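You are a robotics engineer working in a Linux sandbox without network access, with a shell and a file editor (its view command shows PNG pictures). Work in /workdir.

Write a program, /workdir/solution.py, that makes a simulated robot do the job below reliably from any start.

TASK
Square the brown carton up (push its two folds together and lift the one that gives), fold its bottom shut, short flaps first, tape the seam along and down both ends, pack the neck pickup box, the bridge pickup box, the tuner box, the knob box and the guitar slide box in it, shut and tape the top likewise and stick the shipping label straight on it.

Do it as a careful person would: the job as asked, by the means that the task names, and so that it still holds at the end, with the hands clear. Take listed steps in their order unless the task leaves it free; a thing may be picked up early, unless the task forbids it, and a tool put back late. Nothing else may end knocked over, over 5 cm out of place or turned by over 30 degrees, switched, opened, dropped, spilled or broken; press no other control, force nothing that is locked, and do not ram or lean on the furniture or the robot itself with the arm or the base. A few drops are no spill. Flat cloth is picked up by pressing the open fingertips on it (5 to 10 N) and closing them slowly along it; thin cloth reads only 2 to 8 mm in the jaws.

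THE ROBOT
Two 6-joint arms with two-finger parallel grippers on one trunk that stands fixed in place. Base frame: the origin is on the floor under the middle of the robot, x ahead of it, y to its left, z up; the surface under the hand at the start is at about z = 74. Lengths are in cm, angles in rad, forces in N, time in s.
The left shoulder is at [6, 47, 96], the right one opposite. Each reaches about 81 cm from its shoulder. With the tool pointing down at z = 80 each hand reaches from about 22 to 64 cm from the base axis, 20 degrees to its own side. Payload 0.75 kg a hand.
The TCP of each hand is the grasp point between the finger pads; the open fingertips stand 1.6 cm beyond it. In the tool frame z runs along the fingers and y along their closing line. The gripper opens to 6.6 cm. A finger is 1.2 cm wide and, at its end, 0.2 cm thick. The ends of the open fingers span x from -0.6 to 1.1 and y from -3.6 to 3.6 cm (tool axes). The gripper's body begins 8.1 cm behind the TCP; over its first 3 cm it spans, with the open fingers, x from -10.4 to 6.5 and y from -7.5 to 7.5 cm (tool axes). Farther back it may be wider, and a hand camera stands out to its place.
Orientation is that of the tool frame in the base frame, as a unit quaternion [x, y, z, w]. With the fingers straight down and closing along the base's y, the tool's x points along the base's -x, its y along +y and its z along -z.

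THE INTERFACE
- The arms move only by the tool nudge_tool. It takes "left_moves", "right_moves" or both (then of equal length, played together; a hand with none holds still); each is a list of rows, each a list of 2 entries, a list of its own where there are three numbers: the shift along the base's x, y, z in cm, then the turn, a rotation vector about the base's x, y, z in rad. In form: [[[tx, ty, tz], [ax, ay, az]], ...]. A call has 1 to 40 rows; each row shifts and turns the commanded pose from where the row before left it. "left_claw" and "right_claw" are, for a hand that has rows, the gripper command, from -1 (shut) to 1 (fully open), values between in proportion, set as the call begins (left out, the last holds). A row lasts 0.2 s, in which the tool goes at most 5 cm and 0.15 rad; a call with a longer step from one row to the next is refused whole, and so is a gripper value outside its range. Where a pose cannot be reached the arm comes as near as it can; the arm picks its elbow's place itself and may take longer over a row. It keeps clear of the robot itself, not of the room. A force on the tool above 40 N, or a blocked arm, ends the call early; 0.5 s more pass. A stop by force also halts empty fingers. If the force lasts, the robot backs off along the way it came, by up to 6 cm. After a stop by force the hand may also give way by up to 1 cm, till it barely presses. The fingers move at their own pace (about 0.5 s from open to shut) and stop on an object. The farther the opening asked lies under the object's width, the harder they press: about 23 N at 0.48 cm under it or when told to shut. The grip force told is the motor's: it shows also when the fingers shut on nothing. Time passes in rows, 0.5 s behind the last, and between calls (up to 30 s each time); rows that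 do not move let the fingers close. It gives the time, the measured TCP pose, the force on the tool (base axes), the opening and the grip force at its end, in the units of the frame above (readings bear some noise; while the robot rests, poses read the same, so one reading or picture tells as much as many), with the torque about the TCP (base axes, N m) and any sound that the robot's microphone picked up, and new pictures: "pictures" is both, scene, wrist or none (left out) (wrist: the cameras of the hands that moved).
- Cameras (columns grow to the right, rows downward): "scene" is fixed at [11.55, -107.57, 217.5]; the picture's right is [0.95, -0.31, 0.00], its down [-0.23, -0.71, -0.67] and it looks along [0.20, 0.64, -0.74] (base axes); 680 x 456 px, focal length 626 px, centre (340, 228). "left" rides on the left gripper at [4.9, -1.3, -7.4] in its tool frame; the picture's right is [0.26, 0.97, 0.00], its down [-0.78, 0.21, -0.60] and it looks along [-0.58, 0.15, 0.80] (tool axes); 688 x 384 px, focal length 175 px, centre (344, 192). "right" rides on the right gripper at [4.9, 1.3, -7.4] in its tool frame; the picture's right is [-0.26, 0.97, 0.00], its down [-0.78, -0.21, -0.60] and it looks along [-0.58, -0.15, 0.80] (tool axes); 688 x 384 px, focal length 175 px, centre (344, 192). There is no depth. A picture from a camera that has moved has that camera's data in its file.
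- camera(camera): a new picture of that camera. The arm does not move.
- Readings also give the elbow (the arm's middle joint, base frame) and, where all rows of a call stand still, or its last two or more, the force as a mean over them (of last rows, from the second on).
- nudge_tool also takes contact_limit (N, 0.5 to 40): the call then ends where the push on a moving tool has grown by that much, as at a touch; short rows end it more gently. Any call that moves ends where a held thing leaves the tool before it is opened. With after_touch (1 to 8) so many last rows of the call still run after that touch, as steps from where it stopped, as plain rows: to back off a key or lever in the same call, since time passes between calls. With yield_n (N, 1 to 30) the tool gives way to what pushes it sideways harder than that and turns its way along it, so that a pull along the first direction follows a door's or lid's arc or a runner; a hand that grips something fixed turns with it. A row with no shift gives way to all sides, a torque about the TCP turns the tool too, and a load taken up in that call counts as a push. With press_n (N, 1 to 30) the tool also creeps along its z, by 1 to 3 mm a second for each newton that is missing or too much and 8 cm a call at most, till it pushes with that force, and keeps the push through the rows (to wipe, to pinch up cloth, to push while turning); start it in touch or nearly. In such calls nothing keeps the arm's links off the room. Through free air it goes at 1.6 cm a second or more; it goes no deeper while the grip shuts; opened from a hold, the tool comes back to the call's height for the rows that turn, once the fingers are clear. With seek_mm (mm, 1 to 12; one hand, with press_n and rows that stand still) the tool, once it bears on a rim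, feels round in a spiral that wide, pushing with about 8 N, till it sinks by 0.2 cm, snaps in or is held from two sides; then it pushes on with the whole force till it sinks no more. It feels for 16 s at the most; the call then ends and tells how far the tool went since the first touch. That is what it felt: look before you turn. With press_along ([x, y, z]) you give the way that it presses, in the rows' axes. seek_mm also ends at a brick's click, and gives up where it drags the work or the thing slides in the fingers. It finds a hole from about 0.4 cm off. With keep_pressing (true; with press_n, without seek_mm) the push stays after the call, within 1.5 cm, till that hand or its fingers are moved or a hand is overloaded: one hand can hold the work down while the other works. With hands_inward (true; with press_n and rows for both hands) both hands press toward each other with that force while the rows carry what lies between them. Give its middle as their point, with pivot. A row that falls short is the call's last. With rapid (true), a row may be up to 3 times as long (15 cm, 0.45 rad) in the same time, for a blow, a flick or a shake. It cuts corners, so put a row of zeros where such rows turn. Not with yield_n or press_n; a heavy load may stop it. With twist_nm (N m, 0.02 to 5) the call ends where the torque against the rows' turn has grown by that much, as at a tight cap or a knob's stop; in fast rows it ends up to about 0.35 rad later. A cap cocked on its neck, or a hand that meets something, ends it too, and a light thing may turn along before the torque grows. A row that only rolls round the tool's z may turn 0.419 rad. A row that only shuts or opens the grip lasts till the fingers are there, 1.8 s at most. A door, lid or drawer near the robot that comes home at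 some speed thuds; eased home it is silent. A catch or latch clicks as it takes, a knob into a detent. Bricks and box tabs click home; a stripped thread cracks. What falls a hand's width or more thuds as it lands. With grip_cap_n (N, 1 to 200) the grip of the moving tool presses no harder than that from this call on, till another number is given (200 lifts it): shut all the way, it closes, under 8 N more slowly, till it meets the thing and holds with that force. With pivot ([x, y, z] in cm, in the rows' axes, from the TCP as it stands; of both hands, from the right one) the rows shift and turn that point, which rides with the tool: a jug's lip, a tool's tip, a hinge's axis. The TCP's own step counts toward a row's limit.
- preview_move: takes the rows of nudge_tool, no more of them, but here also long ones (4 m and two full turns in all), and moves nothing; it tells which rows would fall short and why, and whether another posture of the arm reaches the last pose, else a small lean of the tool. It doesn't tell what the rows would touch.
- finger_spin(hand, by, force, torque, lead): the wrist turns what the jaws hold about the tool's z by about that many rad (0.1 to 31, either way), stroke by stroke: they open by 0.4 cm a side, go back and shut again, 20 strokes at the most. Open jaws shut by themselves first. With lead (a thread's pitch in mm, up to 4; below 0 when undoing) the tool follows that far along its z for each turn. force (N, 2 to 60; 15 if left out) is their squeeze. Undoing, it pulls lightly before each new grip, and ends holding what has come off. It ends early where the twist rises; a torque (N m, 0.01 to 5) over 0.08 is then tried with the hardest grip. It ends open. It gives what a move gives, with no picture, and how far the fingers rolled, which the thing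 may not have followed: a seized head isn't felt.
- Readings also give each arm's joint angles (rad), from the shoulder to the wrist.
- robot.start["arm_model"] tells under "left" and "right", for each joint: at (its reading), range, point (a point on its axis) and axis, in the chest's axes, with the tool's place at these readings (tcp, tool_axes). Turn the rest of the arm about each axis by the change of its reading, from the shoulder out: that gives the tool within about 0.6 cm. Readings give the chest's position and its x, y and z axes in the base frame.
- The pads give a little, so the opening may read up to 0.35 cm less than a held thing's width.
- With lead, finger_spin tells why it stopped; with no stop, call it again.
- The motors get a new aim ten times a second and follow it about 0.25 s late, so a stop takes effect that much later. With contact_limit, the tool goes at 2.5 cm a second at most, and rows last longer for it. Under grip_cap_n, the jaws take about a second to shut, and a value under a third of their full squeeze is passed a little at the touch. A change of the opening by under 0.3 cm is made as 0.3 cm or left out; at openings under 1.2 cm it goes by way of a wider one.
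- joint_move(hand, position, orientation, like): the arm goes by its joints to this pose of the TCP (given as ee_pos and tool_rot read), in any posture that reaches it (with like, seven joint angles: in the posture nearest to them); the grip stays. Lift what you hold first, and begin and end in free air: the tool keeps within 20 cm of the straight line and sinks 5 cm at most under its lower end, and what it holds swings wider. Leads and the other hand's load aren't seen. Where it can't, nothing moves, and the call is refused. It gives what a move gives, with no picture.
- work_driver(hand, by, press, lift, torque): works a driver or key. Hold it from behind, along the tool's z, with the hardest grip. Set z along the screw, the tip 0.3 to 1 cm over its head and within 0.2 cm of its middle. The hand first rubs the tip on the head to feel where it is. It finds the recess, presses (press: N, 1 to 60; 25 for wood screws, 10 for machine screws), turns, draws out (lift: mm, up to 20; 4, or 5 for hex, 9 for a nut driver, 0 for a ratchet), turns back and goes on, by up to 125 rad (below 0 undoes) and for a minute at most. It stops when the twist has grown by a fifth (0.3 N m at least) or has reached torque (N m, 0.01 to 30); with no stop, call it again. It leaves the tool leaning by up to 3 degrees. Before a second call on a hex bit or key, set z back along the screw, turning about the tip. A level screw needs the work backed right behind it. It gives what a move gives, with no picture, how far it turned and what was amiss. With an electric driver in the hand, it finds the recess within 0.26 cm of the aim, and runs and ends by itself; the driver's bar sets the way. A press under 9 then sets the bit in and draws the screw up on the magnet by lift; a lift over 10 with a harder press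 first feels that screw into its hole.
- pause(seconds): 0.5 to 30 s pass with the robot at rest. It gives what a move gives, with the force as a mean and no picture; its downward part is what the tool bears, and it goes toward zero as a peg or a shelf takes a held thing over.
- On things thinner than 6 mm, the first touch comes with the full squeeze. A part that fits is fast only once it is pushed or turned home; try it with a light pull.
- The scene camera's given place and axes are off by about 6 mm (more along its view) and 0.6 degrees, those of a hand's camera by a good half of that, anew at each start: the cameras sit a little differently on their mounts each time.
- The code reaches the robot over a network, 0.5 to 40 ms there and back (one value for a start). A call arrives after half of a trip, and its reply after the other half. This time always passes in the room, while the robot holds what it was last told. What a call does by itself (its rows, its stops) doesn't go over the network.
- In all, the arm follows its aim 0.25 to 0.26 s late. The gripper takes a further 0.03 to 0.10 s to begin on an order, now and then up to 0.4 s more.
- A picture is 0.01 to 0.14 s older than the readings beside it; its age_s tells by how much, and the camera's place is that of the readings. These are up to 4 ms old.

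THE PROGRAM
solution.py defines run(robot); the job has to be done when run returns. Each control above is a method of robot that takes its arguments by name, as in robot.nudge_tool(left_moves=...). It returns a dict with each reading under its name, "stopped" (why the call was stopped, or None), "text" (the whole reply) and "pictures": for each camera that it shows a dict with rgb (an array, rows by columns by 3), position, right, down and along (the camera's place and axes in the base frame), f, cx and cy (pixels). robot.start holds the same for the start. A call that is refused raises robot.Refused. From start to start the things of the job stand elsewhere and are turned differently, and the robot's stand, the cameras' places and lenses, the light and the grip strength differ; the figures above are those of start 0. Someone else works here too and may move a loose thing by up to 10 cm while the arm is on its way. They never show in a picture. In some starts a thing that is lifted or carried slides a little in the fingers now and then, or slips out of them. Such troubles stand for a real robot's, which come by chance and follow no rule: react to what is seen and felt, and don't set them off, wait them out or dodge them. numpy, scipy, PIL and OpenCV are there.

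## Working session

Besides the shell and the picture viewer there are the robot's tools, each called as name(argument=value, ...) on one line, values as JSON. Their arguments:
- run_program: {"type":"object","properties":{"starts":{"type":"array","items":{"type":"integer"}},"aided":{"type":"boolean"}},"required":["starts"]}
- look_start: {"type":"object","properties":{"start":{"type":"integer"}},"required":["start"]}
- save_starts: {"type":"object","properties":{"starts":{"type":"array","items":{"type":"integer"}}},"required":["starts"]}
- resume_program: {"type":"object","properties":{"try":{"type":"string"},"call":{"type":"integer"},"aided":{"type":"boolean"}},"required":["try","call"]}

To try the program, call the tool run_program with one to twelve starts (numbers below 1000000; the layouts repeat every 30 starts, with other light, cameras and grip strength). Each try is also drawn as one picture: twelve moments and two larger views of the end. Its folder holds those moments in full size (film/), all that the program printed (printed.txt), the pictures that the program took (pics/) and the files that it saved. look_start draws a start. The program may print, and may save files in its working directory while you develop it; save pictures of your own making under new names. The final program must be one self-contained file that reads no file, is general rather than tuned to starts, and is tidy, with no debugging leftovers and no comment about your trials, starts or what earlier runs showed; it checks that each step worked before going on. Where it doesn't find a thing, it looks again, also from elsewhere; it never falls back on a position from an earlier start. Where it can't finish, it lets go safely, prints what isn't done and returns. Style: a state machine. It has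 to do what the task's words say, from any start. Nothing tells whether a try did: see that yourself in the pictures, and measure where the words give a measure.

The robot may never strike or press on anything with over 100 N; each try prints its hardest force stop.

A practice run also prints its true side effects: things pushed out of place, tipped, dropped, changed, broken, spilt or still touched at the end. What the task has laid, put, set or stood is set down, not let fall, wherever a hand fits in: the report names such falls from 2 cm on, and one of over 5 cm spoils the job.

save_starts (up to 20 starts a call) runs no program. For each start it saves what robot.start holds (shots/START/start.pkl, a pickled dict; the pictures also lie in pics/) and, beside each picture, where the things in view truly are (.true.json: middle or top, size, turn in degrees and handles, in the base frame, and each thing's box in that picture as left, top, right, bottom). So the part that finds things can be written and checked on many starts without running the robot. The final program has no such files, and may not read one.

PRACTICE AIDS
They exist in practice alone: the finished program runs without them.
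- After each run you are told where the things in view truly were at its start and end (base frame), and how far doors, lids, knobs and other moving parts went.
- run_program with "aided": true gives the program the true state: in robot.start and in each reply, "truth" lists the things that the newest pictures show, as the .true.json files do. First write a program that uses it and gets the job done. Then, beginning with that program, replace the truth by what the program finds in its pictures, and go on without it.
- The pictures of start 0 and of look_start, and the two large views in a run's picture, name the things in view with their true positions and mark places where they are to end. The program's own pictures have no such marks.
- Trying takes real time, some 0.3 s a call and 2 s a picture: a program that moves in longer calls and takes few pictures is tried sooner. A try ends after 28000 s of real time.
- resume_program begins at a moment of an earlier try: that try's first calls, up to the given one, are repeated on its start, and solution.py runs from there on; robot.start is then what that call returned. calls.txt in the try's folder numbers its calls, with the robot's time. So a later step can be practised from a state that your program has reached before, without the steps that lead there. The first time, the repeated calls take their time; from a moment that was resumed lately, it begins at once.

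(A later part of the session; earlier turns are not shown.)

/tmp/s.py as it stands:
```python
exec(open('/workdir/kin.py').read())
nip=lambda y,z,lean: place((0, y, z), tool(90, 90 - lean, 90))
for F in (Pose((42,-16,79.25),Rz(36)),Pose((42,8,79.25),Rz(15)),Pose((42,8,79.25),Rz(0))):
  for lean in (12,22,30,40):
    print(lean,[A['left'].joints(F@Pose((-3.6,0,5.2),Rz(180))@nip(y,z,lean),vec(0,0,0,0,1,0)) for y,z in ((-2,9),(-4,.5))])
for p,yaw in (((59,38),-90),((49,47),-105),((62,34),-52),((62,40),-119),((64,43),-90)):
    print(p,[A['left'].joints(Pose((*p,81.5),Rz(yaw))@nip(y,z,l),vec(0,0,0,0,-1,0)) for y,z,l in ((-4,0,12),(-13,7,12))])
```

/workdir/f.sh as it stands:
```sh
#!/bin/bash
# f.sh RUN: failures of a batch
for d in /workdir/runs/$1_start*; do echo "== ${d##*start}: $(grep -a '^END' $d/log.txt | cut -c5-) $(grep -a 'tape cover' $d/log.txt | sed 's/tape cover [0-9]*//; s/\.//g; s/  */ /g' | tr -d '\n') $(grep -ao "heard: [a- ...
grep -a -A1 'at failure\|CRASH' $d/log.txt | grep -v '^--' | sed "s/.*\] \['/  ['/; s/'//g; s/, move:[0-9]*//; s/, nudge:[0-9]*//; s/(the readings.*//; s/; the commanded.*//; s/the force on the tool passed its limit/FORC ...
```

```bash
cd /workdir && ./f.sh 113 2>&1 | cut -c1-220 | head -120
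```

```text
== 33: done 1028.3 cpu 44 {'pack_boxes': 0, 'tape_top': 1}  [100 100 100] [100 100 100] RSRSrS
  [tape_top:1989, state:2116, tape_bottom:1957, tape_seam:1694, stow_gun:1682] row 4 (right hand): FORCE at 40 N 
== 40: done 1132.9 cpu 52 {'square_up': 1, 'tape_bottom': 1, 'pack_boxes': 0}  [100 100 100] [100 100 100] RSRSrS
  [square_up:1915, lift_fold:1349] row 6 (left hand): FORCE at 40 N
  [tape_bottom:1957, tape_seam:1690, hold_shut:1608, follow:265] the left hand cannot reach
  [ 42. -15. 101.] 
== 48: tape_bottom 884.8 cpu 31 {'tape_bottom': 3}  [100 0 100] [100 0 100] [100 0 100] [100 0 100] RSRSRSRS
  [tape_bottom:1960] the tape does not cover the seam and both ends
  [tape_bottom:1960] the tape does not cover the seam and both ends
  [tape_bottom:1960] the tape does not cover the seam and both ends
  [tape_bottom:1960] the tape does not cover the seam and both ends 
== 50: done 1172.7 cpu 47 {'pack_boxes': 0, 'tape_top': 1}  [100 100 100] [100 0 100] [100 100 100] RSRSrSRSrS
  [tape_top:1989, state:2116, tape_bottom:1960] the tape does not cover the seam and both ends 
== 51: done 1025.9 cpu 45 {'pack_boxes': 0}  [100 100 100] [100 100 100] RSRSrrS
== 52: done 1060.1 cpu 50 {'pack_boxes': 0, 'tape_top': 1}  [100 100 100] [100 100 100] RSRSrS
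  [tape_top:1989, state:2116, tape_bottom:1956, shift:1562, close_in:1549] row 7 (right hand): FORCE at 40 N 
== 53: done 1041.3 cpu 43 {'pack_boxes': 0}  [100 100 100] [100 100 100] RSRSrS
== 54: done 1014.8 cpu 42 {'pack_boxes': 0}  [100 100 100] [100 100 100] RSRSrrS
== 55: done 1041.8 cpu 42 {'pack_boxes': 0}  [100 100 100] [100 100 100] RSRSrS
  [pack_boxes:1981, pack:1741, travel:388] row 1 (right hand): the held thing left the tool 
== 56: done 1011.3 cpu 39 {'pack_boxes': 0}  [100 100 100] [100 100 100] RSrSrSRSrS
== 58: done 1003.9 cpu 34 {'pack_boxes': 0}  [100 100 100] [100 100 100] RSRSrS
== 62: tape_bottom 719.3 cpu 26 {'stand_carton': 1, 'tape_bottom': 2}  [100 0 100] [100 0 100] [100 0 100] RSrSRSrSRS
  [stand_carton:1920, stand_up:1366, lying:1362, see_tube:1057] the carton is not lying as it should
  [tape_bottom:1960] the tape does not cover the seam and both ends
  [tape_bottom:1960] the tape does not cover the seam and both ends
  [tape_bottom:1960] the tape does not cover the seam and both ends 
```

```bash
cd /workdir && cat new/tape.py && python3 fin.py 113
```

```text
# ---------------------------------------------------------------- taping

STATION = level_pose(42, -16.7, 36)
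ROLLER = vec(14, -5, 0)


def upright_gun(y, z, lean):
    """The gun with its roller over the seam, its handle leaning `lean` degrees towards +y."""
    return place((0, y, z), Rx(-lean) @ np.array([[0, 0, -1], [0, -1, 0], [-1, 0, 0.]]), ROLLER)


class Taping(Carrying):
    taped = False

    def hold_shut(self):
        """Holds both long flaps down with the open left hand."""
        span = lambda z: self.carton.frame @ place((0, 5, z), tool(-90, 38))
        self.swing('left', span(14) + self.carton.frame.R[:, 1] * 10, 1, left_claw=1)
        self.move(left=span(12))
        self.see_carton('scene', 'left')
        self.reach(left=span(11))
        self.move(left=span(5.3), step=.7, free=False)
        self.press('left', 14, keep=True, rows=6)
        self.see_carton('scene', 'left', flaps=(90, 90, 90, 90), loaded=['left'])

    def sight_roller(self):
        """Finds how the gun lies in the hand and the carton under it."""
        carton, held, pivot = self.carton, self.right.pose @ self.grasp.inv(), self.grasp.p
        gun = lambda f: held @ amended(Pose(), f[:6], pivot)
        shape = lambda f: np.vstack([posed(self.gun.faces, gun(f)), carton.shape(f[6:])])
        spread = np.r_[.5, .3, .4, 2, 4, 2, carton.spread(.6, (0, 0, 2, 2))]
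        fit = self.best_fit(shape, [np.r_[np.zeros(6), carton.figures()]], spread, self.look(loaded=HANDS))
        if not fit:
            raise Failed('the tape gun is not to be seen in the hand')
        self.learn(fit)
        carton.adopt(fit.figures[6:])
        self.grasp = gun(fit.figures).inv() @ self.right.pose

    def run_tape(self):
        """Rolls the tape up one end, along the seam and down the other end."""
        at = lambda *where: self.carton.frame @ upright_gun(*where) @ self.grasp
        height = lambda: self.carton.frame.local((self.right.pose @ self.grasp.inv())(ROLLER))[2]
        go = lambda *steps, **how: self.move(right=[at(*step) for step in steps], holding=True, **how)
        roll = lambda where, force=5, along=-UP, **how: self.rub('right', at(*where), force, along, holding=True, **{'step': .3, **how})

        def on_wall(side, start, end):
            along = -side * self.carton.frame.R[:, 1]
            for force in 6, 8, 10:
                self.reach(right=at(side * 13.5, start, side * 55 + 3), step=.6, tries=3 * (side < 0), holding=True)
                self.press('right', force, along)
                roll((side * 12.6, end, side * 55 + 3), force - 1, along)
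                if 'rip' in self.reply['text']:
                    return
                go((side * 14.3, end, side * 55 + 3), (side * 14.3, start, side * 55 + 3), step=.7)
            raise Failed('no tape comes off the roll')
        self.move(right=self.right.goal + UP * 15, holding=True)
        self.swing('right', at(-18, 9, -45), 1, holding=True)
        self.load = 'right', self.stow_gun
        self.sight_roller()
        self.reach(right=at(-15.5, .3, -52), holding=True)
        self.sight_roller()
        on_wall(-1, .3, 4)
        go((-13, 6.8, -48), (-11.8, 7.6, -35), (-9.5, 7.4, -12), step=.5, turn=.05)
        self.sight_roller()
        go((-9.3, 7, -10), step=.5)
        self.press('right', 5, rows=8)
        roll((-2.5, 6.4, -2))
        self.make_way()
        roll((8.5, 6.4, 13))
        top = height()
        for y in np.arange(10, 14.1, .6):
            roll((y, height(), 15), step=.2, wait=2)
            if height() < top - .4:
                break
        go((13.2, 6.6, 24), (13.9, 6, 40), (14, 4.8, 58), step=.5, turn=.05)
        on_wall(1, 4.3, -1)
        self.taped = True
        go((15.5, -.5, 54), step=1)

    def make_way(self):
        """Moves the left hand off the seam, to hold the carton by the far flap."""
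        box, span = self.carton.frame, self.left.goal
        hold = lambda: self.carton.frame @ place((4.9, 7.5, 5.3), tool(-140, 54))
        self.move(left=[span + UP * 2, span + box.R @ vec(3, 4, 3), hold() + box.R @ vec(1, 1, 2.5)], left_claw=-1)
        self.sight_roller()
        self.reach(left=hold() + UP * 1.2)
        self.press('left', 14, keep=True)

    def stow_gun(self):
        """Lifts the gun, which cuts the tape, takes it back over the carton and lays it down."""
        aloft = lambda y: self.carton.frame @ upright_gun(y, 10.6, np.interp(y, (-18, 5, 16), (-45, 0, 34))) @ self.grasp
        y = np.clip(1.2 * self.carton.frame.local((self.right.pose @ self.grasp.inv())(ROLLER))[1], -18, 16)
        self.move(right=aloft(y), step=1, holding=True)
        self.move(right=[aloft(min(y, 5)), aloft(-18)], holding=True)
        self.move(left=[self.left.goal + UP * 4, self.left.goal + vec(-4, 14, 6)])
        self.swing('right', PARK @ self.grasp + UP * 22, 1, holding=True)
        self.load = 'right', lambda: self.lay_gun(PARK)
        self.lay_gun(PARK)

    def tape_seam(self):
        self.hold_shut()
        self.rest('right')
        self.take_gun([Pose((-4.7, -1.78, -.5), tool(0, 38, 180))], PARK)
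        self.run_tape()
        self.stow_gun()

    def tape_cover(self):
        """The shares of the seam and of the upper part of either end wall on which tape shows."""
        self.travel(100, **{h: self.carton.frame @ from_end(h, 20, 6, 15) for h in HANDS}, left_claw=1, right_claw=1)
        box = self.see_carton(flaps=(90, 90, 90, 90))
        self.move(**{h: box @ from_end(h, 20, 16, 15) for h in HANDS})
        stretches = [(np.linspace((0, -10.3, 5.3), (0, 10.3, 5.3), 20), UP)]
        stretches += [(np.linspace((0, s * 11.3, 4.4), (0, s * 11.3, 2.2), 6), vec(0, s, 0)) for s in (1, -1)]
        shares = []
        for line, normal in stretches:
            seen, taped = np.zeros((2, len(line)), bool)
            for view in self.views:
                if unit(box.local(view.frame().p) - line.mean(0)) @ normal > .25:
                    warmth = view.shades(box(line + np.outer((-.6, .6, -5.5, 5.5), (1, 0, 0))[:, None])) @ (1, 0, -1)
                    card = warmth[2:][np.isfinite(warmth[2:])]
                    lead = warmth[:2].min(0) - (np.median(card) if len(card) else np.nan)
                    seen, taped = seen | np.isfinite(lead), taped | (lead > .12)
            shares.append(taped.sum() / max(seen.sum(), 1))
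        return shares
33 label [-3.6 0.2 5.3] -1 t0 gun 0.4 1
40 label [-3.6 0. 5.3] -1 t0 gun 0.5 -1
50 label [-3.5 0.5 5.3] -0 t0 gun 0.2 0
51 label [-3.7 -0.3 5.3] -1 t0 gun 0.9 0
52 label [-3.7 0.3 5.3] -1 t0 gun 0.3 0
53 label [-3.9 0.9 5.3] -2 t0 gun 0.6 -1
54 label [-3.6 0.1 5.3] -1 t0 gun 0.2 0
55 label [-3.8 0.2 5.3] -0 t0 gun 0.5 -1
56 label [-3.7 0.4 5.3] -2 t0 gun 0.2 -1
58 label [-4. 0.1 5.3] 1 t0 gun 0.2 1
```

```bash
cd /workdir && python3 rl.py 113 48 | head -80; cat rl.py
```

```text
228(-0.2 -13.6 0.7 L-54 g1.0) 229(-0.4 -13.5 1.0 L-54 g0.9) 230(-0.5 -12.6 0.9 L-52 g0.0)r 231(-0.1 -12.6 2.4 L-46 g0.0)r 232(0.3 -7.0 8.1 L-15 g1.6)r 237(-0.6 -8.7 7.5 L-12 g1.0) 238(-0.6 -7.8 6.7 L-15 g0.2)r 239(-0.1 -1.3 6.6 L-5 g0.1)rrrr 240(-0.5 -1.0 6.7 L-6 g0.2) 244(-0.5 -1.0 6.7 L-6 g0.2) 245(-0.5 -1.1 6.7 L-6 g0.2) 246(-0.5 -1.1 6.7 L-6 g0.2) 247(-0.3 -1.1 6.7 L-6 g0.2) 248(0.0 6.1 6.6 L8 g0.1)rrrr 249(0.1 8.5 6.6 L13 g0.1)r 250(-1.7 12.9 5.1 L11 g0.3)r 253(-1.4 12.9 1.4 L52 g0.3) 254(-1.1 12.7 -1.9 L49 g0.1) 257(-0.0 -18.4 11.6 L-48 g8.2)S 
308(-0.4 -13.5 0.7 L-53 g0.9) 309(-0.3 -13.5 0.9 L-53 g0.9) 310(-0.6 -12.7 0.7 L-51 g0.1)r 311(-0.2 -12.6 1.9 L-46 g-0.0)r 317(-0.4 -8.8 7.5 L-12 g1.0) 318(-0.4 -8.0 6.7 L-14 g0.2)r 319(-0.1 -1.4 6.7 L-5 g0.2)rrrr 320(-0.6 -1.1 6.6 L-5 g0.1) 324(-0.5 -1.1 6.6 L-5 g0.1) 325(-0.5 -1.1 6.6 L-5 g0.1) 326(-0.5 -1.1 6.6 L-5 g0.1) 327(-0.5 -1.1 6.6 L-5 g0.1) 328(-0.4 -1.2 6.6 L-5 g0.1) 329(-0.1 6.2 6.6 L8 g0.1)rrrr 330(0.1 8.9 6.6 L12 g0.1)r 331(-1.6 12.8 4.9 L11 g0.2)r 334(-1.7 12.8 1.7 L53 g0.2) 335(-0.9 12.8 -2.8 L48 g0.2) 338(-0.2 -18.5 11.8 L-48 g8.4)S 
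391(-0.4 -13.6 0.7 L-54 g1.0) 392(-0.4 -13.5 1.1 L-53 g0.9) 393(-0.4 -12.6 0.6 L-51 g0.0)r 394(-0.0 -12.7 1.7 L-46 g0.1)r 395(0.2 -6.6 8.7 L-17 g2.2)r 401(-0.5 -8.1 6.6 L-14 g0.1)r 402(-0.2 -1.3 6.7 L-6 g0.2)rrrr 403(-0.0 -1.2 6.7 L-6 g0.2) 407(-0.0 -1.2 6.7 L-6 g0.2) 408(-0.2 -1.0 6.7 L-7 g0.2) 409(-0.2 -1.0 6.7 L-7 g0.2) 410(-0.1 -1.1 6.7 L-6 g0.2) 411(0.0 6.3 6.7 L7 g0.2)rrrr 412(-0.0 8.8 6.6 L12 g0.1)r 413(-0.6 10.8 6.6 L13 g0.1)r 414(-1.8 13.3 4.6 L11 g0.7) 417(-1.4 12.9 1.8 L52 g0.3) 418(-0.7 12.8 -3.2 L48 g0.2) 421(-0.3 -18.9 11.5 L-47 g8.6)S 
475(-0.4 -13.4 0.7 L-54 g0.8) 476(-0.5 -13.4 1.1 L-53 g0.8) 477(-0.4 -12.6 0.8 L-50 g0.0)r 478(-0.2 -12.6 1.8 L-46 g-0.0)r 484(-0.3 -8.8 7.6 L-13 g1.1) 485(-0.5 -8.0 6.7 L-15 g0.2)r 486(-0.1 -1.2 6.7 L-6 g0.2)rrrr 487(0.2 -0.8 6.6 L-7 g0.1) 491(0.2 -0.8 6.6 L-7 g0.1) 492(0.2 -0.8 6.6 L-7 g0.1) 493(0.2 -0.8 6.6 L-7 g0.1) 494(0.2 -0.8 6.6 L-7 g0.1) 495(0.2 -0.8 6.6 L-7 g0.1) 496(0.1 6.3 6.6 L8 g0.1)rrrr 497(-0.2 8.8 6.6 L13 g0.1)r 498(-1.9 13.1 4.9 L10 g0.5)r 501(-1.6 12.8 1.8 L53 g0.2) 502(-1.0 12.8 -3.1 L48 g0.2) 505(-0.6 -18.4 11.4 L-47 g8.1)S 

"""true roller path in the carton's frame"""
import pickle,sys,re,numpy as np,os
os.makedirs('/tmp/x',exist_ok=True); os.chdir('/tmp/x')
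N={'MOCK':True}; exec(''.join(open('/workdir/new/%s.py'%f).read() for f in 'core see things eyes handle square shut tape pack job dev'.split()),N); globals().update(N)
D=pickle.load(open('/workdir/runs/%s_start%s/data.pkl'%tuple(sys.argv[1:3]),'rb')); F=None; src=None; line=''; act=False
for i,r in enumerate(D['rec'],1):
    T={x['name']:x for x in r[1].get('truth',[])}; tb=true_box(T)
    if tb: F=Pose(tb[0].p,Rz(wrap(heading(tb[0].R[:,0])+90,180)))
    g=T.get('red tape gun')
    if g and r[0]!='camera' and g['tilt']>70 and F is not None:
        c,h=F.local(g['centre']),F.local(g['handles'][0]); d=c-h
        lean=np.degrees(np.arctan2(-d[1],-d[2]))-np.degrees(np.arctan2(1.78,8.95))
        G=Pose(c,Rx(-lean)@np.array([[0,0,-1],[0,-1,0],[-1,0,0.]])); p=c+G.R@ROLLER; p[0]=c[0]+d[0]*1.45
        snd=re.search('heard: (.*)',r[1]['text']); snd=snd.group(1).replace('rip','r').replace('snap','S').replace(', ','') if snd else ''
        gap=np.linalg.norm(np.maximum(np.abs(p[1:])-(11.3,5.2),0))-1.3
        if gap<1.2 or snd: line+='%d(%.1f %.1f %.1f L%.0f g%.1f)%s '%(i,*p,lean,gap,snd); act=True
    elif act and g and g['tilt']<30: sys.stdout.write(line+'\n'); line=''; act=False
sys.stdout.write(line+'\n')
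```

```bash
cd /workdir && python3 rl.py 113 53 | head -50; cat new/core.py
```

```text
221(-0.5 -13.5 0.8 L-54 g0.9) 222(-0.3 -13.5 1.1 L-54 g0.9) 223(-0.4 -12.6 0.6 L-52 g-0.0)r 224(-0.3 -12.7 1.9 L-48 g0.1)r 225(0.5 -6.7 8.6 L-18 g2.1)r 230(-0.2 -8.7 7.3 L-12 g0.8) 231(-0.2 -8.3 6.7 L-14 g0.2)r 232(-0.4 -1.2 6.7 L-6 g0.2)rrrr 233(-0.8 -1.0 6.7 L-6 g0.2) 237(-0.8 -1.1 6.7 L-6 g0.2) 238(-0.8 -1.1 6.7 L-6 g0.2) 239(-0.8 -1.1 6.7 L-6 g0.2) 240(-0.6 -1.0 6.7 L-6 g0.2) 241(0.1 5.6 6.5 L9 g0.0)rrrr 242(0.3 7.9 6.5 L15 g0.0)r 243(-0.3 10.5 6.6 L14 g0.1)r 244(-1.9 13.6 4.4 L11 g1.0) 247(-1.1 12.8 2.1 L54 g0.2)r 248(-0.9 12.9 -1.2 L51 g0.3)r 250(-0.5 17.2 10.2 L28 g6.4)S 
507(-0.3 -13.5 0.7 L-54 g0.9) 508(-0.2 -13.4 1.2 L-54 g0.8) 509(-0.2 -12.7 0.9 L-52 g0.1)r 510(0.5 -12.6 4.1 L-47 g0.0)rr 511(0.3 -6.8 8.4 L-14 g1.9)r 515(-0.2 -9.0 7.2 L-11 g0.7) 516(-0.1 -8.7 6.6 L-13 g0.1)r 517(-0.1 -1.6 6.6 L-5 g0.1)rrrr 518(-0.1 -1.6 6.6 L-5 g0.1) 522(-0.1 -1.5 6.6 L-5 g0.1) 523(-0.1 -1.5 6.6 L-5 g0.1) 524(-0.1 -1.5 6.6 L-5 g0.1) 525(0.2 5.9 6.6 L8 g0.1)rrrr 526(0.4 8.4 6.5 L13 g0.0)r 527(-0.0 10.7 6.6 L14 g0.1)r 528(-1.5 13.0 5.2 L11 g0.4) 531(-1.2 12.8 2.1 L54 g0.2)r 532(-0.6 12.9 -2.1 L48 g0.3)rSr 534(-0.0 16.5 9.5 L25 g5.4)S 

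import re
from collections import Counter
from contextlib import suppress
from itertools import product

import numpy as np
import cv2
from scipy.linalg import block_diag
from scipy.ndimage import gaussian_filter1d, maximum_filter1d, minimum_filter1d, uniform_filter1d
from scipy.spatial.transform import Rotation

HANDS = ('left', 'right')
SIDE = {'left': 1, 'right': -1}
UP = np.array([0., 0., 1.])
TABLE = 74.0


# ---------------------------------------------------------------- geometry

def rot(v):
    return cv2.Rodrigues(np.array(v, float))[0]


def rotvec(R):
    return Rotation.from_matrix(R).as_rotvec()


def Rx(deg):
    return rot([np.radians(deg), 0, 0])


def Ry(deg):
    return rot([0, np.radians(deg), 0])


def Rz(deg):
    return rot([0, 0, np.radians(deg)])


def vec(*a):
    return np.array(a, float)


def unit(v):
    return np.asarray(v, float) / np.linalg.norm(v)


def heading(v):
    return np.degrees(np.arctan2(v[1], v[0]))


def wrap(deg, period=360):
    return (deg + period / 2) % period - period / 2


class Pose:
    """A rigid frame: a point p and the axes R."""

    def __init__(self, p=(0, 0, 0), R=np.eye(3)):
        self.p, self.R = np.array(p, float), np.array(R, float)

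    def __matmul__(self, other):
        return Pose(self.p + self.R @ other.p, self.R @ other.R)

    def __call__(self, *x):
        return np.asarray(x[0] if len(x) == 1 else x, float) @ self.R.T + self.p

    def __add__(self, shift):
        return Pose(self.p + shift, self.R)

    def __sub__(self, shift):
        return Pose(self.p - shift, self.R)

    def inv(self):
        return Pose(-self.R.T @ self.p, self.R.T)

    def local(self, x):
        return (np.asarray(x, float) - self.p) @ self.R

    def toward(self, other, t):
        return Pose(self.p + t * (other.p - self.p), rot(t * rotvec(other.R @ self.R.T)) @ self.R)

    def gap(self, other):
        """Distance in cm and angle in rad to another pose."""
        return np.linalg.norm(other.p - self.p), np.linalg.norm(rotvec(other.R @ self.R.T))

    @property
    def yaw(self):
        return heading(self.R[:, 0])


def tool(azimuth, tilt, roll=0):
    """Tool axes: fingers `tilt` degrees off straight down, towards `azimuth`."""
    return Rz(azimuth) @ Ry(-tilt) @ np.diag([-1., 1., -1.]) @ Rz(roll)


TIP = vec(0.25, 0, 1.6)


def place(point, R, part=TIP):
    """The tool pose that brings `part` (tool frame) to `point`."""
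    return Pose(np.asarray(point, float) - R @ np.asarray(part, float), R)


def grid(lo, hi, n):
    return np.stack(np.meshgrid(*map(np.linspace, lo, hi, np.broadcast_to(n, 3))), -1).reshape(-1, 3)


def back_off(pose, by):
    return pose - pose.R[:, 2] * by


def amended(pose, error, pivot=None):
    """The pose shifted (cm) and turned (degrees) about a pivot, by default its fingertips."""
    pivot, R = pose(TIP) if pivot is None else pivot, rot(np.radians(error[3:]))
    return Pose(pivot + error[:3] + R @ (pose.p - pivot), R @ pose.R)


def kinship(a, b):
    """How alike the errors of an arm are in two sets of postures."""
    return np.exp(-((np.atleast_2d(a)[:, None] - b) ** 2).sum(2) / (2 * 1.2 ** 2))


# ---------------------------------------------------------------- the arms

def hand_points(width):
    """Points on the outside of a hand and its wrist, in the tool frame."""
    fingers = [(.25 + x * (.6 + 2.4 * t), s * (width / 2 + .2 + 3.4 * t), 1.6 - 9.7 * t)
               for t in np.linspace(0, 1, 14) for x in (-1, 0, 1) for s in (-1, 1)]
    return np.vstack([fingers, grid((-2.5, -7.5, -11), (2.5, 7.5, -8.1), 5), grid((-10.4, -2.5, -14), (7, 2.5, -8), 5),
                      grid((-3, -3, -23), (3, 3, -15), 3)])


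HAND_POINTS = hand_points(6.6)


class Failed(Exception):
    """A step did not work."""


class Slipped(Failed):
    """What the fingers were shut on has left them."""


class Arm:
    """Kinematics of one arm, with the errors of its readings and the play that friction leaves in its joints."""
    UPPER, FORE, HAND, BEND = 30.59, 30.0, 19.98, 0.1965
    LOW = vec(-3.054, -1.815, 0.035, -3.054, -1.83, -3.054)
    HIGH = vec(3.054, 1.2217, 3.106, 3.054, 2.199, 3.054)

    def __init__(self, name):
        self.name = name
        self.shoulder = vec(6, 47 * SIDE[name], 96)
        self.signs = vec(-1, 1, 1, -1, 1, -1) if name == 'left' else np.ones(6)
        self.offsets, self.postures, self.drifts = np.zeros(6), np.zeros((0, 6)), np.zeros((0, 6))
        self.q = self.aim = self.sent = self.side = self.width = self.force = None
        self.wall = np.inf

    def read(self, reply):
        told = np.delete(reply[self.name + '_joint angles'], 2) * self.signs
        pose = Pose(reply[self.name + '_ee_pos'], Rotation.from_quat(reply[self.name + '_tool_rot']).as_matrix())
        q = self.solve(pose, told)
        self.q = told if q is None else q
        self.width = reply[self.name + '_grip_width']
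        self.force = np.array(reply[self.name + '_wrist_force'])

    @property
    def pose(self):
        return self.forward(self.q)

    @property
    def goal(self):
        return self.forward(self.aim)

    def elbow(self, q):
        a = q[1] + self.BEND
        return self.shoulder + self.UPPER * vec(np.sin(a) * np.cos(q[0]), np.sin(a) * np.sin(q[0]), np.cos(a))

    def nominal(self, q):
        """The tool's pose as the robot reads it at these joint angles."""
        fore = rot([0, 0, q[0]]) @ rot([0, q[1] + q[2], 0])
        R = fore @ rot([0, 0, q[3]]) @ rot([0, q[4], 0]) @ rot([0, 0, q[5]])
        return Pose(self.elbow(q) + self.FORE * fore[:, 2] + self.HAND * R[:, 2], R)

    def solve(self, pose, near=None):
        """Joint angles that read as a pose (the wrist posture closest to `near`), or None."""
        w = pose.p - self.HAND * pose.R[:, 2] - self.shoulder
        c = (w @ w - self.UPPER ** 2 - self.FORE ** 2) / (2 * self.UPPER * self.FORE)
        if abs(c) > 1.1:
            return None
        yaw, e = np.arctan2(w[1], w[0]), np.arccos(np.clip(c, -1, .985))
        a = np.arctan2(np.hypot(w[0], w[1]), w[2]) - np.arctan2(self.FORE * np.sin(e), self.UPPER + self.FORE * np.cos(e))
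        M = (rot([0, 0, yaw]) @ rot([0, a + e, 0])).T @ pose.R
        q = vec(yaw, a - self.BEND, e + self.BEND, np.arctan2(M[1, 2], M[0, 2]),
                np.arccos(np.clip(M[2, 2], -1, 1)), np.arctan2(M[2, 1], -M[2, 0]))
        if near is None:
            return q
        return min((near + wrap(x - near, 2 * np.pi) for x in (q, self.flipped(q))), key=lambda x: np.abs(x - near).sum())

    @staticmethod
    def flipped(q):
        """The posture with the same pose and the wrist bent the other way."""
        return wrap(q * [1, 1, 1, 1, -1, 1] + [0, 0, 0, np.pi, 0, np.pi], 2 * np.pi)

    def drift(self, q):
        return kinship(q, self.postures)[0] @ self.drifts

    def forward(self, q):
        """Where the tool truly is at these joint angles, as far as the cameras have shown."""
        return amended(self.nominal(q + self.offsets), self.drift(q))

    def joints(self, pose, near=None):
        """Joint angles that truly bring the tool to a pose, or None."""
        q = self.solve(pose, near)
        for _ in range(2):
            if q is not None:
                q = self.solve(amended(pose, -self.drift(q)), q)
        return None if q is None else q - self.offsets

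    def jacobian(self, q):
        """Shift (cm) and turn (degrees) of the fingertips per degree of each joint."""
        here, there = self.nominal(q), [self.nominal(q + np.radians(.01) * e) for e in np.eye(6)]
        return 100 * np.array([np.r_[p(TIP) - here(TIP), np.degrees(rotvec(p.R @ here.R.T))] for p in there]).T

    def margin(self, pose, near=None):
        """How far the joints are from their limits (rad) and the arm from the wall (dm); negative out of reach."""
        q = self.solve(pose, near)
        if q is None:
            return -1.
        room = self.wall - max(pose(HAND_POINTS)[:, 1].max(), self.elbow(q)[1] + 7.5)
        return min((q - self.LOW).min(), (self.HIGH - q).min(), q[2] - self.BEND - 0.25, room / 10)

    def off_wall(self, pose):
        return pose - vec(0, max(0, pose(HAND_POINTS)[:, 1].max() + .7 - self.wall), 0)

    def raised(self, pose, height):
        """The pose with its fingertips lifted to `height`, or as far as the arm reaches."""
        pose, lifts = self.off_wall(pose), np.linspace(max(0, height - pose(TIP)[2]), 0, 5)
        return next((pose + UP * z for z in lifts if self.margin(pose + UP * z) > 0), pose)

    def fingers(self):
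        """The corners of either finger, in the tool frame."""
        sections = (.7, .7, .35, 1.7), (1.9, 1.4, 4, -3), (2.3, 1.6, 4.5, -6.5)
        return [[(.25 + x * half, side * (self.width / 2 + y), z) for inner, outer, thick, z in sections
                 for half, y in ((inner, -.1), (outer, thick)) for x in (-1, 1)] for side in (-1, 1)]

    def pieces(self):
        """The corners of the convex pieces that make up the arm."""
        pose, elbow, cube = self.pose, self.elbow(self.q), grid((-1, -1, -1), (1, 1, 1), 2)
        links = [(self.shoulder, elbow, 4.5), (elbow, pose(0, 0, -self.HAND), 3), (pose(0, 0, -self.HAND), pose(0, 0, -10), 3)]
        hand = self.fingers() + [grid((-3, -7.7, -11.5), (3, 7.7, -5.5), 2), grid((-11, -3, -14), (7.5, 3, -6.5), 2)]
        return [np.vstack([a + r * cube, b + r * cube]) for a, b, r in links] + [pose(points) for points in hand]

    def play(self, q):
        """Per joint: the sag under gravity and half the width of the friction band."""
        a = np.sin(q[1] + self.BEND)
        return vec(0, 22 * a - 6, 4, 0, 2, 0) * 1e-3, vec(3, 7 + 9.5 * abs(a), 7, 3, 3, 3) * 1e-3

    def follow(self, poses):
        """The postures that take the tool through the poses."""
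        postures = [self.aim]
        for pose in poses:
            q = self.joints(self.off_wall(pose), postures[-1])
            if q is None or max((self.LOW - q).max(), (q - self.HIGH).max()) > .15:
                raise Failed('the %s hand cannot reach %s' % (self.name, pose.p.round()))
            postures.append(np.clip(q, self.LOW + .04, self.HIGH - .04))
        return postures[1:]

    def rows(self, postures):
        """Rows that lead the tool through the postures, each joint led past its friction."""
        sag, band = self.play(self.q)
        anchor = self.aim
        side = np.clip((self.sent + sag - anchor) / band, -1, 1)
        last, rows = self.nominal(self.sent), []
        for q in postures:
            moved = np.abs(q - anchor) > 0.002
            side = np.where(moved, np.sign(q - anchor), side)
            anchor = np.where(moved, q, anchor)
            sag, band = self.play(q)
            self.sent = q - sag + side * band
            aim = self.nominal(self.sent)
            aim = last.toward(aim, 1 / max(1, *np.divide(last.gap(aim), (4.9, .148))))
            rows.append([(aim.p - last.p).tolist(), rotvec(aim.R @ last.R.T).tolist()])
            last = aim
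        self.aim, self.side = q, side
        return rows

    def relearn(self, before):
        """After a free move: explain the pose reached by the friction band alone."""
        sag, band = self.play(self.q)
        slid = (self.q - before) * self.side > 0.004
        inside = np.clip((self.sent + sag - self.q) / band, -0.8, 0.8)
        self.sent, self.aim = self.q - sag + band * np.where(slid, self.side, inside), self.q

    def bear(self, along, force):
        """After a press: the command lies beyond the friction band, in the pressing direction."""
        sag, band = self.play(self.q)
        torque = unit(along) @ self.jacobian(self.q)[:3] * np.degrees(.01) * force
        self.side = np.clip(torque / 0.5, -1, 1)
        self.sent, self.aim = self.q - sag + band * self.side, self.q

    def reset(self):
        self.sent, self.aim, self.side = self.q, self.q, np.zeros(6)


class Body:
    """Both arms, moved by target poses."""
    STILL = [[0, 0, 0], [0, 0, 0]]

    def __init__(self, robot):
        self.robot = robot
        self.arm = {h: Arm(h) for h in HANDS}
        self.left, self.right = self.arm['left'], self.arm['right']
        self.take(robot.start)
        for arm in self.arm.values():
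            arm.reset()

    def take(self, reply):
        self.reply = reply
        for arm in self.arm.values():
            arm.read(reply)
        return reply

    def nudge(self, **args):
        """One call of the tool; raises Failed where it was cut short."""
        self.take(self.robot.nudge_tool(**args))
        short = re.findall(r'short by ([\d.]+) cm and ([\d.]+) rad', self.reply['text'])
        why = self.reply['stopped'] or any(float(cm) > 2 or float(rad) > .1 for cm, rad in short) and 'a pose is out of reach'
        if why:
            for h in HANDS:
                if h + '_moves' in args:
                    self.arm[h].reset()
            raise (Slipped if 'left the tool' in why else Failed)(why)

    def move(self, left=None, right=None, step=2.5, turn=0.11, free=True, wait=0, holding=False, **args):
        """Goes through a pose or a list of poses per hand.

        With `free` false the hand may bear on something, and what it falls short is kept as a push.
        """
        paths = {h: p if isinstance(p, list) else [p] for h, p in zip(HANDS, (left, right)) if p is not None}
        legs = max(map(len, paths.values()))
        paths = {h: [self.arm[h].goal] + p + p[-1:] * (legs - len(p)) for h, p in paths.items()}
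        dense = {h: [] for h in paths}
        for i in range(legs):
            gaps = [p[i].gap(p[i + 1]) for p in paths.values()]
            n = int(np.ceil(max(max(d / step, a / turn, 1e-6) for d, a in gaps)))
            for h, p in paths.items():
                dense[h] += [p[i].toward(p[i + 1], (k + 1) / n) for k in range(n)]
        for h in dense:
            dense[h] = self.arm[h].follow(dense[h] + dense[h][-1:] * wait)
        done = 0
        while done < len(dense[h]):
            before = {h: self.arm[h].q for h in dense}
            try:
                self.nudge(**{h + '_moves': self.arm[h].rows(p[done:done + 40]) for h, p in dense.items()}, **args)
                done += 40
            except Slipped as why:
                if holding:
                    raise
                done += int(re.search(r'row (\d+)', str(why)).group(1))
        if free:
            for h in dense:
                self.arm[h].relearn(before[h])

    def reach(self, left=None, right=None, tolerance=0.2, tries=3, **args):
        """A free move, corrected until the hands are within `tolerance` of their last poses, or get no nearer."""
        self.move(left, right, **args)
        ends = {h: p[-1] if isinstance(p, list) else p for h, p in zip(HANDS, (left, right)) if p is not None}
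        last = dict.fromkeys(ends, np.inf)
        for _ in range(tries):
            off = {h: max(np.divide(self.arm[h].pose.gap(p), (tolerance, .025))) for h, p in ends.items()}
            ends, last = {h: p for h, p in ends.items() if 1 < off[h] < max(2, .8 * last[h])}, off
            if ends:
                self.move(**ends, holding=args.get('holding', False))

    def travel(self, height, left=None, right=None, **args):
        """Up to `height` (of the fingertips), across by the joints, and down to the poses."""
        paths = {}
        for h, end in zip(HANDS, (left, right)):
            if end is None:
                continue
            arm = self.arm[h]
            qa, qb = arm.joints(arm.raised(arm.goal, height), arm.q), arm.joints(arm.raised(end, height))
            if qa is None or qb is None:
                raise Failed('the %s hand cannot reach %s' % (h, end.p.round()))
            across = [arm.forward(qa + (qb - qa) * t) for t in np.linspace(0, 1, 7)]
            paths[h] = [arm.raised(p, height) for p in across] + [end]
        self.move(step=4, turn=0.13, **paths, **args)

    def swing(self, hand, pose, bend, **args):
        """Goes by the joints to a pose, with the wrist bent down (1) or up (-1)."""
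        arm = self.arm[hand]
        start, end = arm.aim, arm.solve(pose)
        end = end if end is None else arm.joints(pose, end if bend > 0 else arm.flipped(end))
        if end is None:
            raise Failed('the %s hand cannot reach %s' % (hand, pose.p.round()))
        if start[4] * end[4] < 0:
            before, after = (np.r_[(start + t * (end - start))[:3], 0, side * .45, end[3] + end[5]] for t, side in ((.5, -bend), (.5, bend)))
            self.sweep(hand, start, before, **args)
            goal = arm.nominal(after)
            self.take(self.robot.joint_move(hand=hand, position=goal.p.tolist(), orientation=Rotation.from_matrix(goal.R).as_quat().tolist(),
                                            like=np.insert(after * arm.signs, 2, 0).tolist()))
            arm.reset()
            start = arm.q
        self.sweep(hand, start, end, **args)

    def sweep(self, hand, start, end, **args):
        shares = np.linspace(0, 1, 2 + int(np.abs(end - start).max() / .35))[1:]
        self.move(**{hand: [self.arm[hand].forward(start + (end - start) * t) for t in shares]}, step=4, turn=.13, **args)

    def grip(self, wait=4, **claws):
        """Sets the openings (cm; 0 shuts) of the named hands, which stay where they are."""
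        args = {k: claws.pop(k) for k in list(claws) if k not in HANDS}
        for h, width in claws.items():
            args[h + '_claw'] = claw(width)
            args[h + '_moves'] = [self.STILL] * wait
        self.nudge(**args)

    def clamp(self, hand, least, most, what):
        """Shuts a hand on a thing that is between so many cm wide."""
        self.grip(**{hand: 0}, wait=6)
        if not least < self.arm[hand].width < most:
            raise Failed('the %s hand did not get the %s' % (hand, what))

    def press(self, hand, force, along=-UP, rows=12, keep=False):
        """Creeps along a direction until the hand pushes with `force`; with `keep` it goes on pushing."""
        extra = {'keep_pressing': True} if keep else {}
        self.nudge(**{hand + '_moves': [self.STILL] * rows}, press_n=force, press_along=list(map(float, along)), **extra)
        self.arm[hand].bear(along, force)

    def rub(self, hand, poses, force, along=-UP, keep=False, **args):
        """Goes through poses while pushing with `force` along a direction."""
        extra = {'keep_pressing': True} if keep else {}
        self.move(**{hand: poses}, free=False, press_n=force, press_along=list(map(float, along)), **extra, **args)
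        self.arm[hand].bear(along, force)

    def feel(self, hand, part=TIP):
        """Touches what lies under a fingertip; gives the height above the table at which it is felt."""
        self.press(hand, 5)
        return self.arm[hand].pose(part)[2] - TABLE


def claw(width):
    return float(np.clip(width / 3.3 - 1, -1, 1))
```

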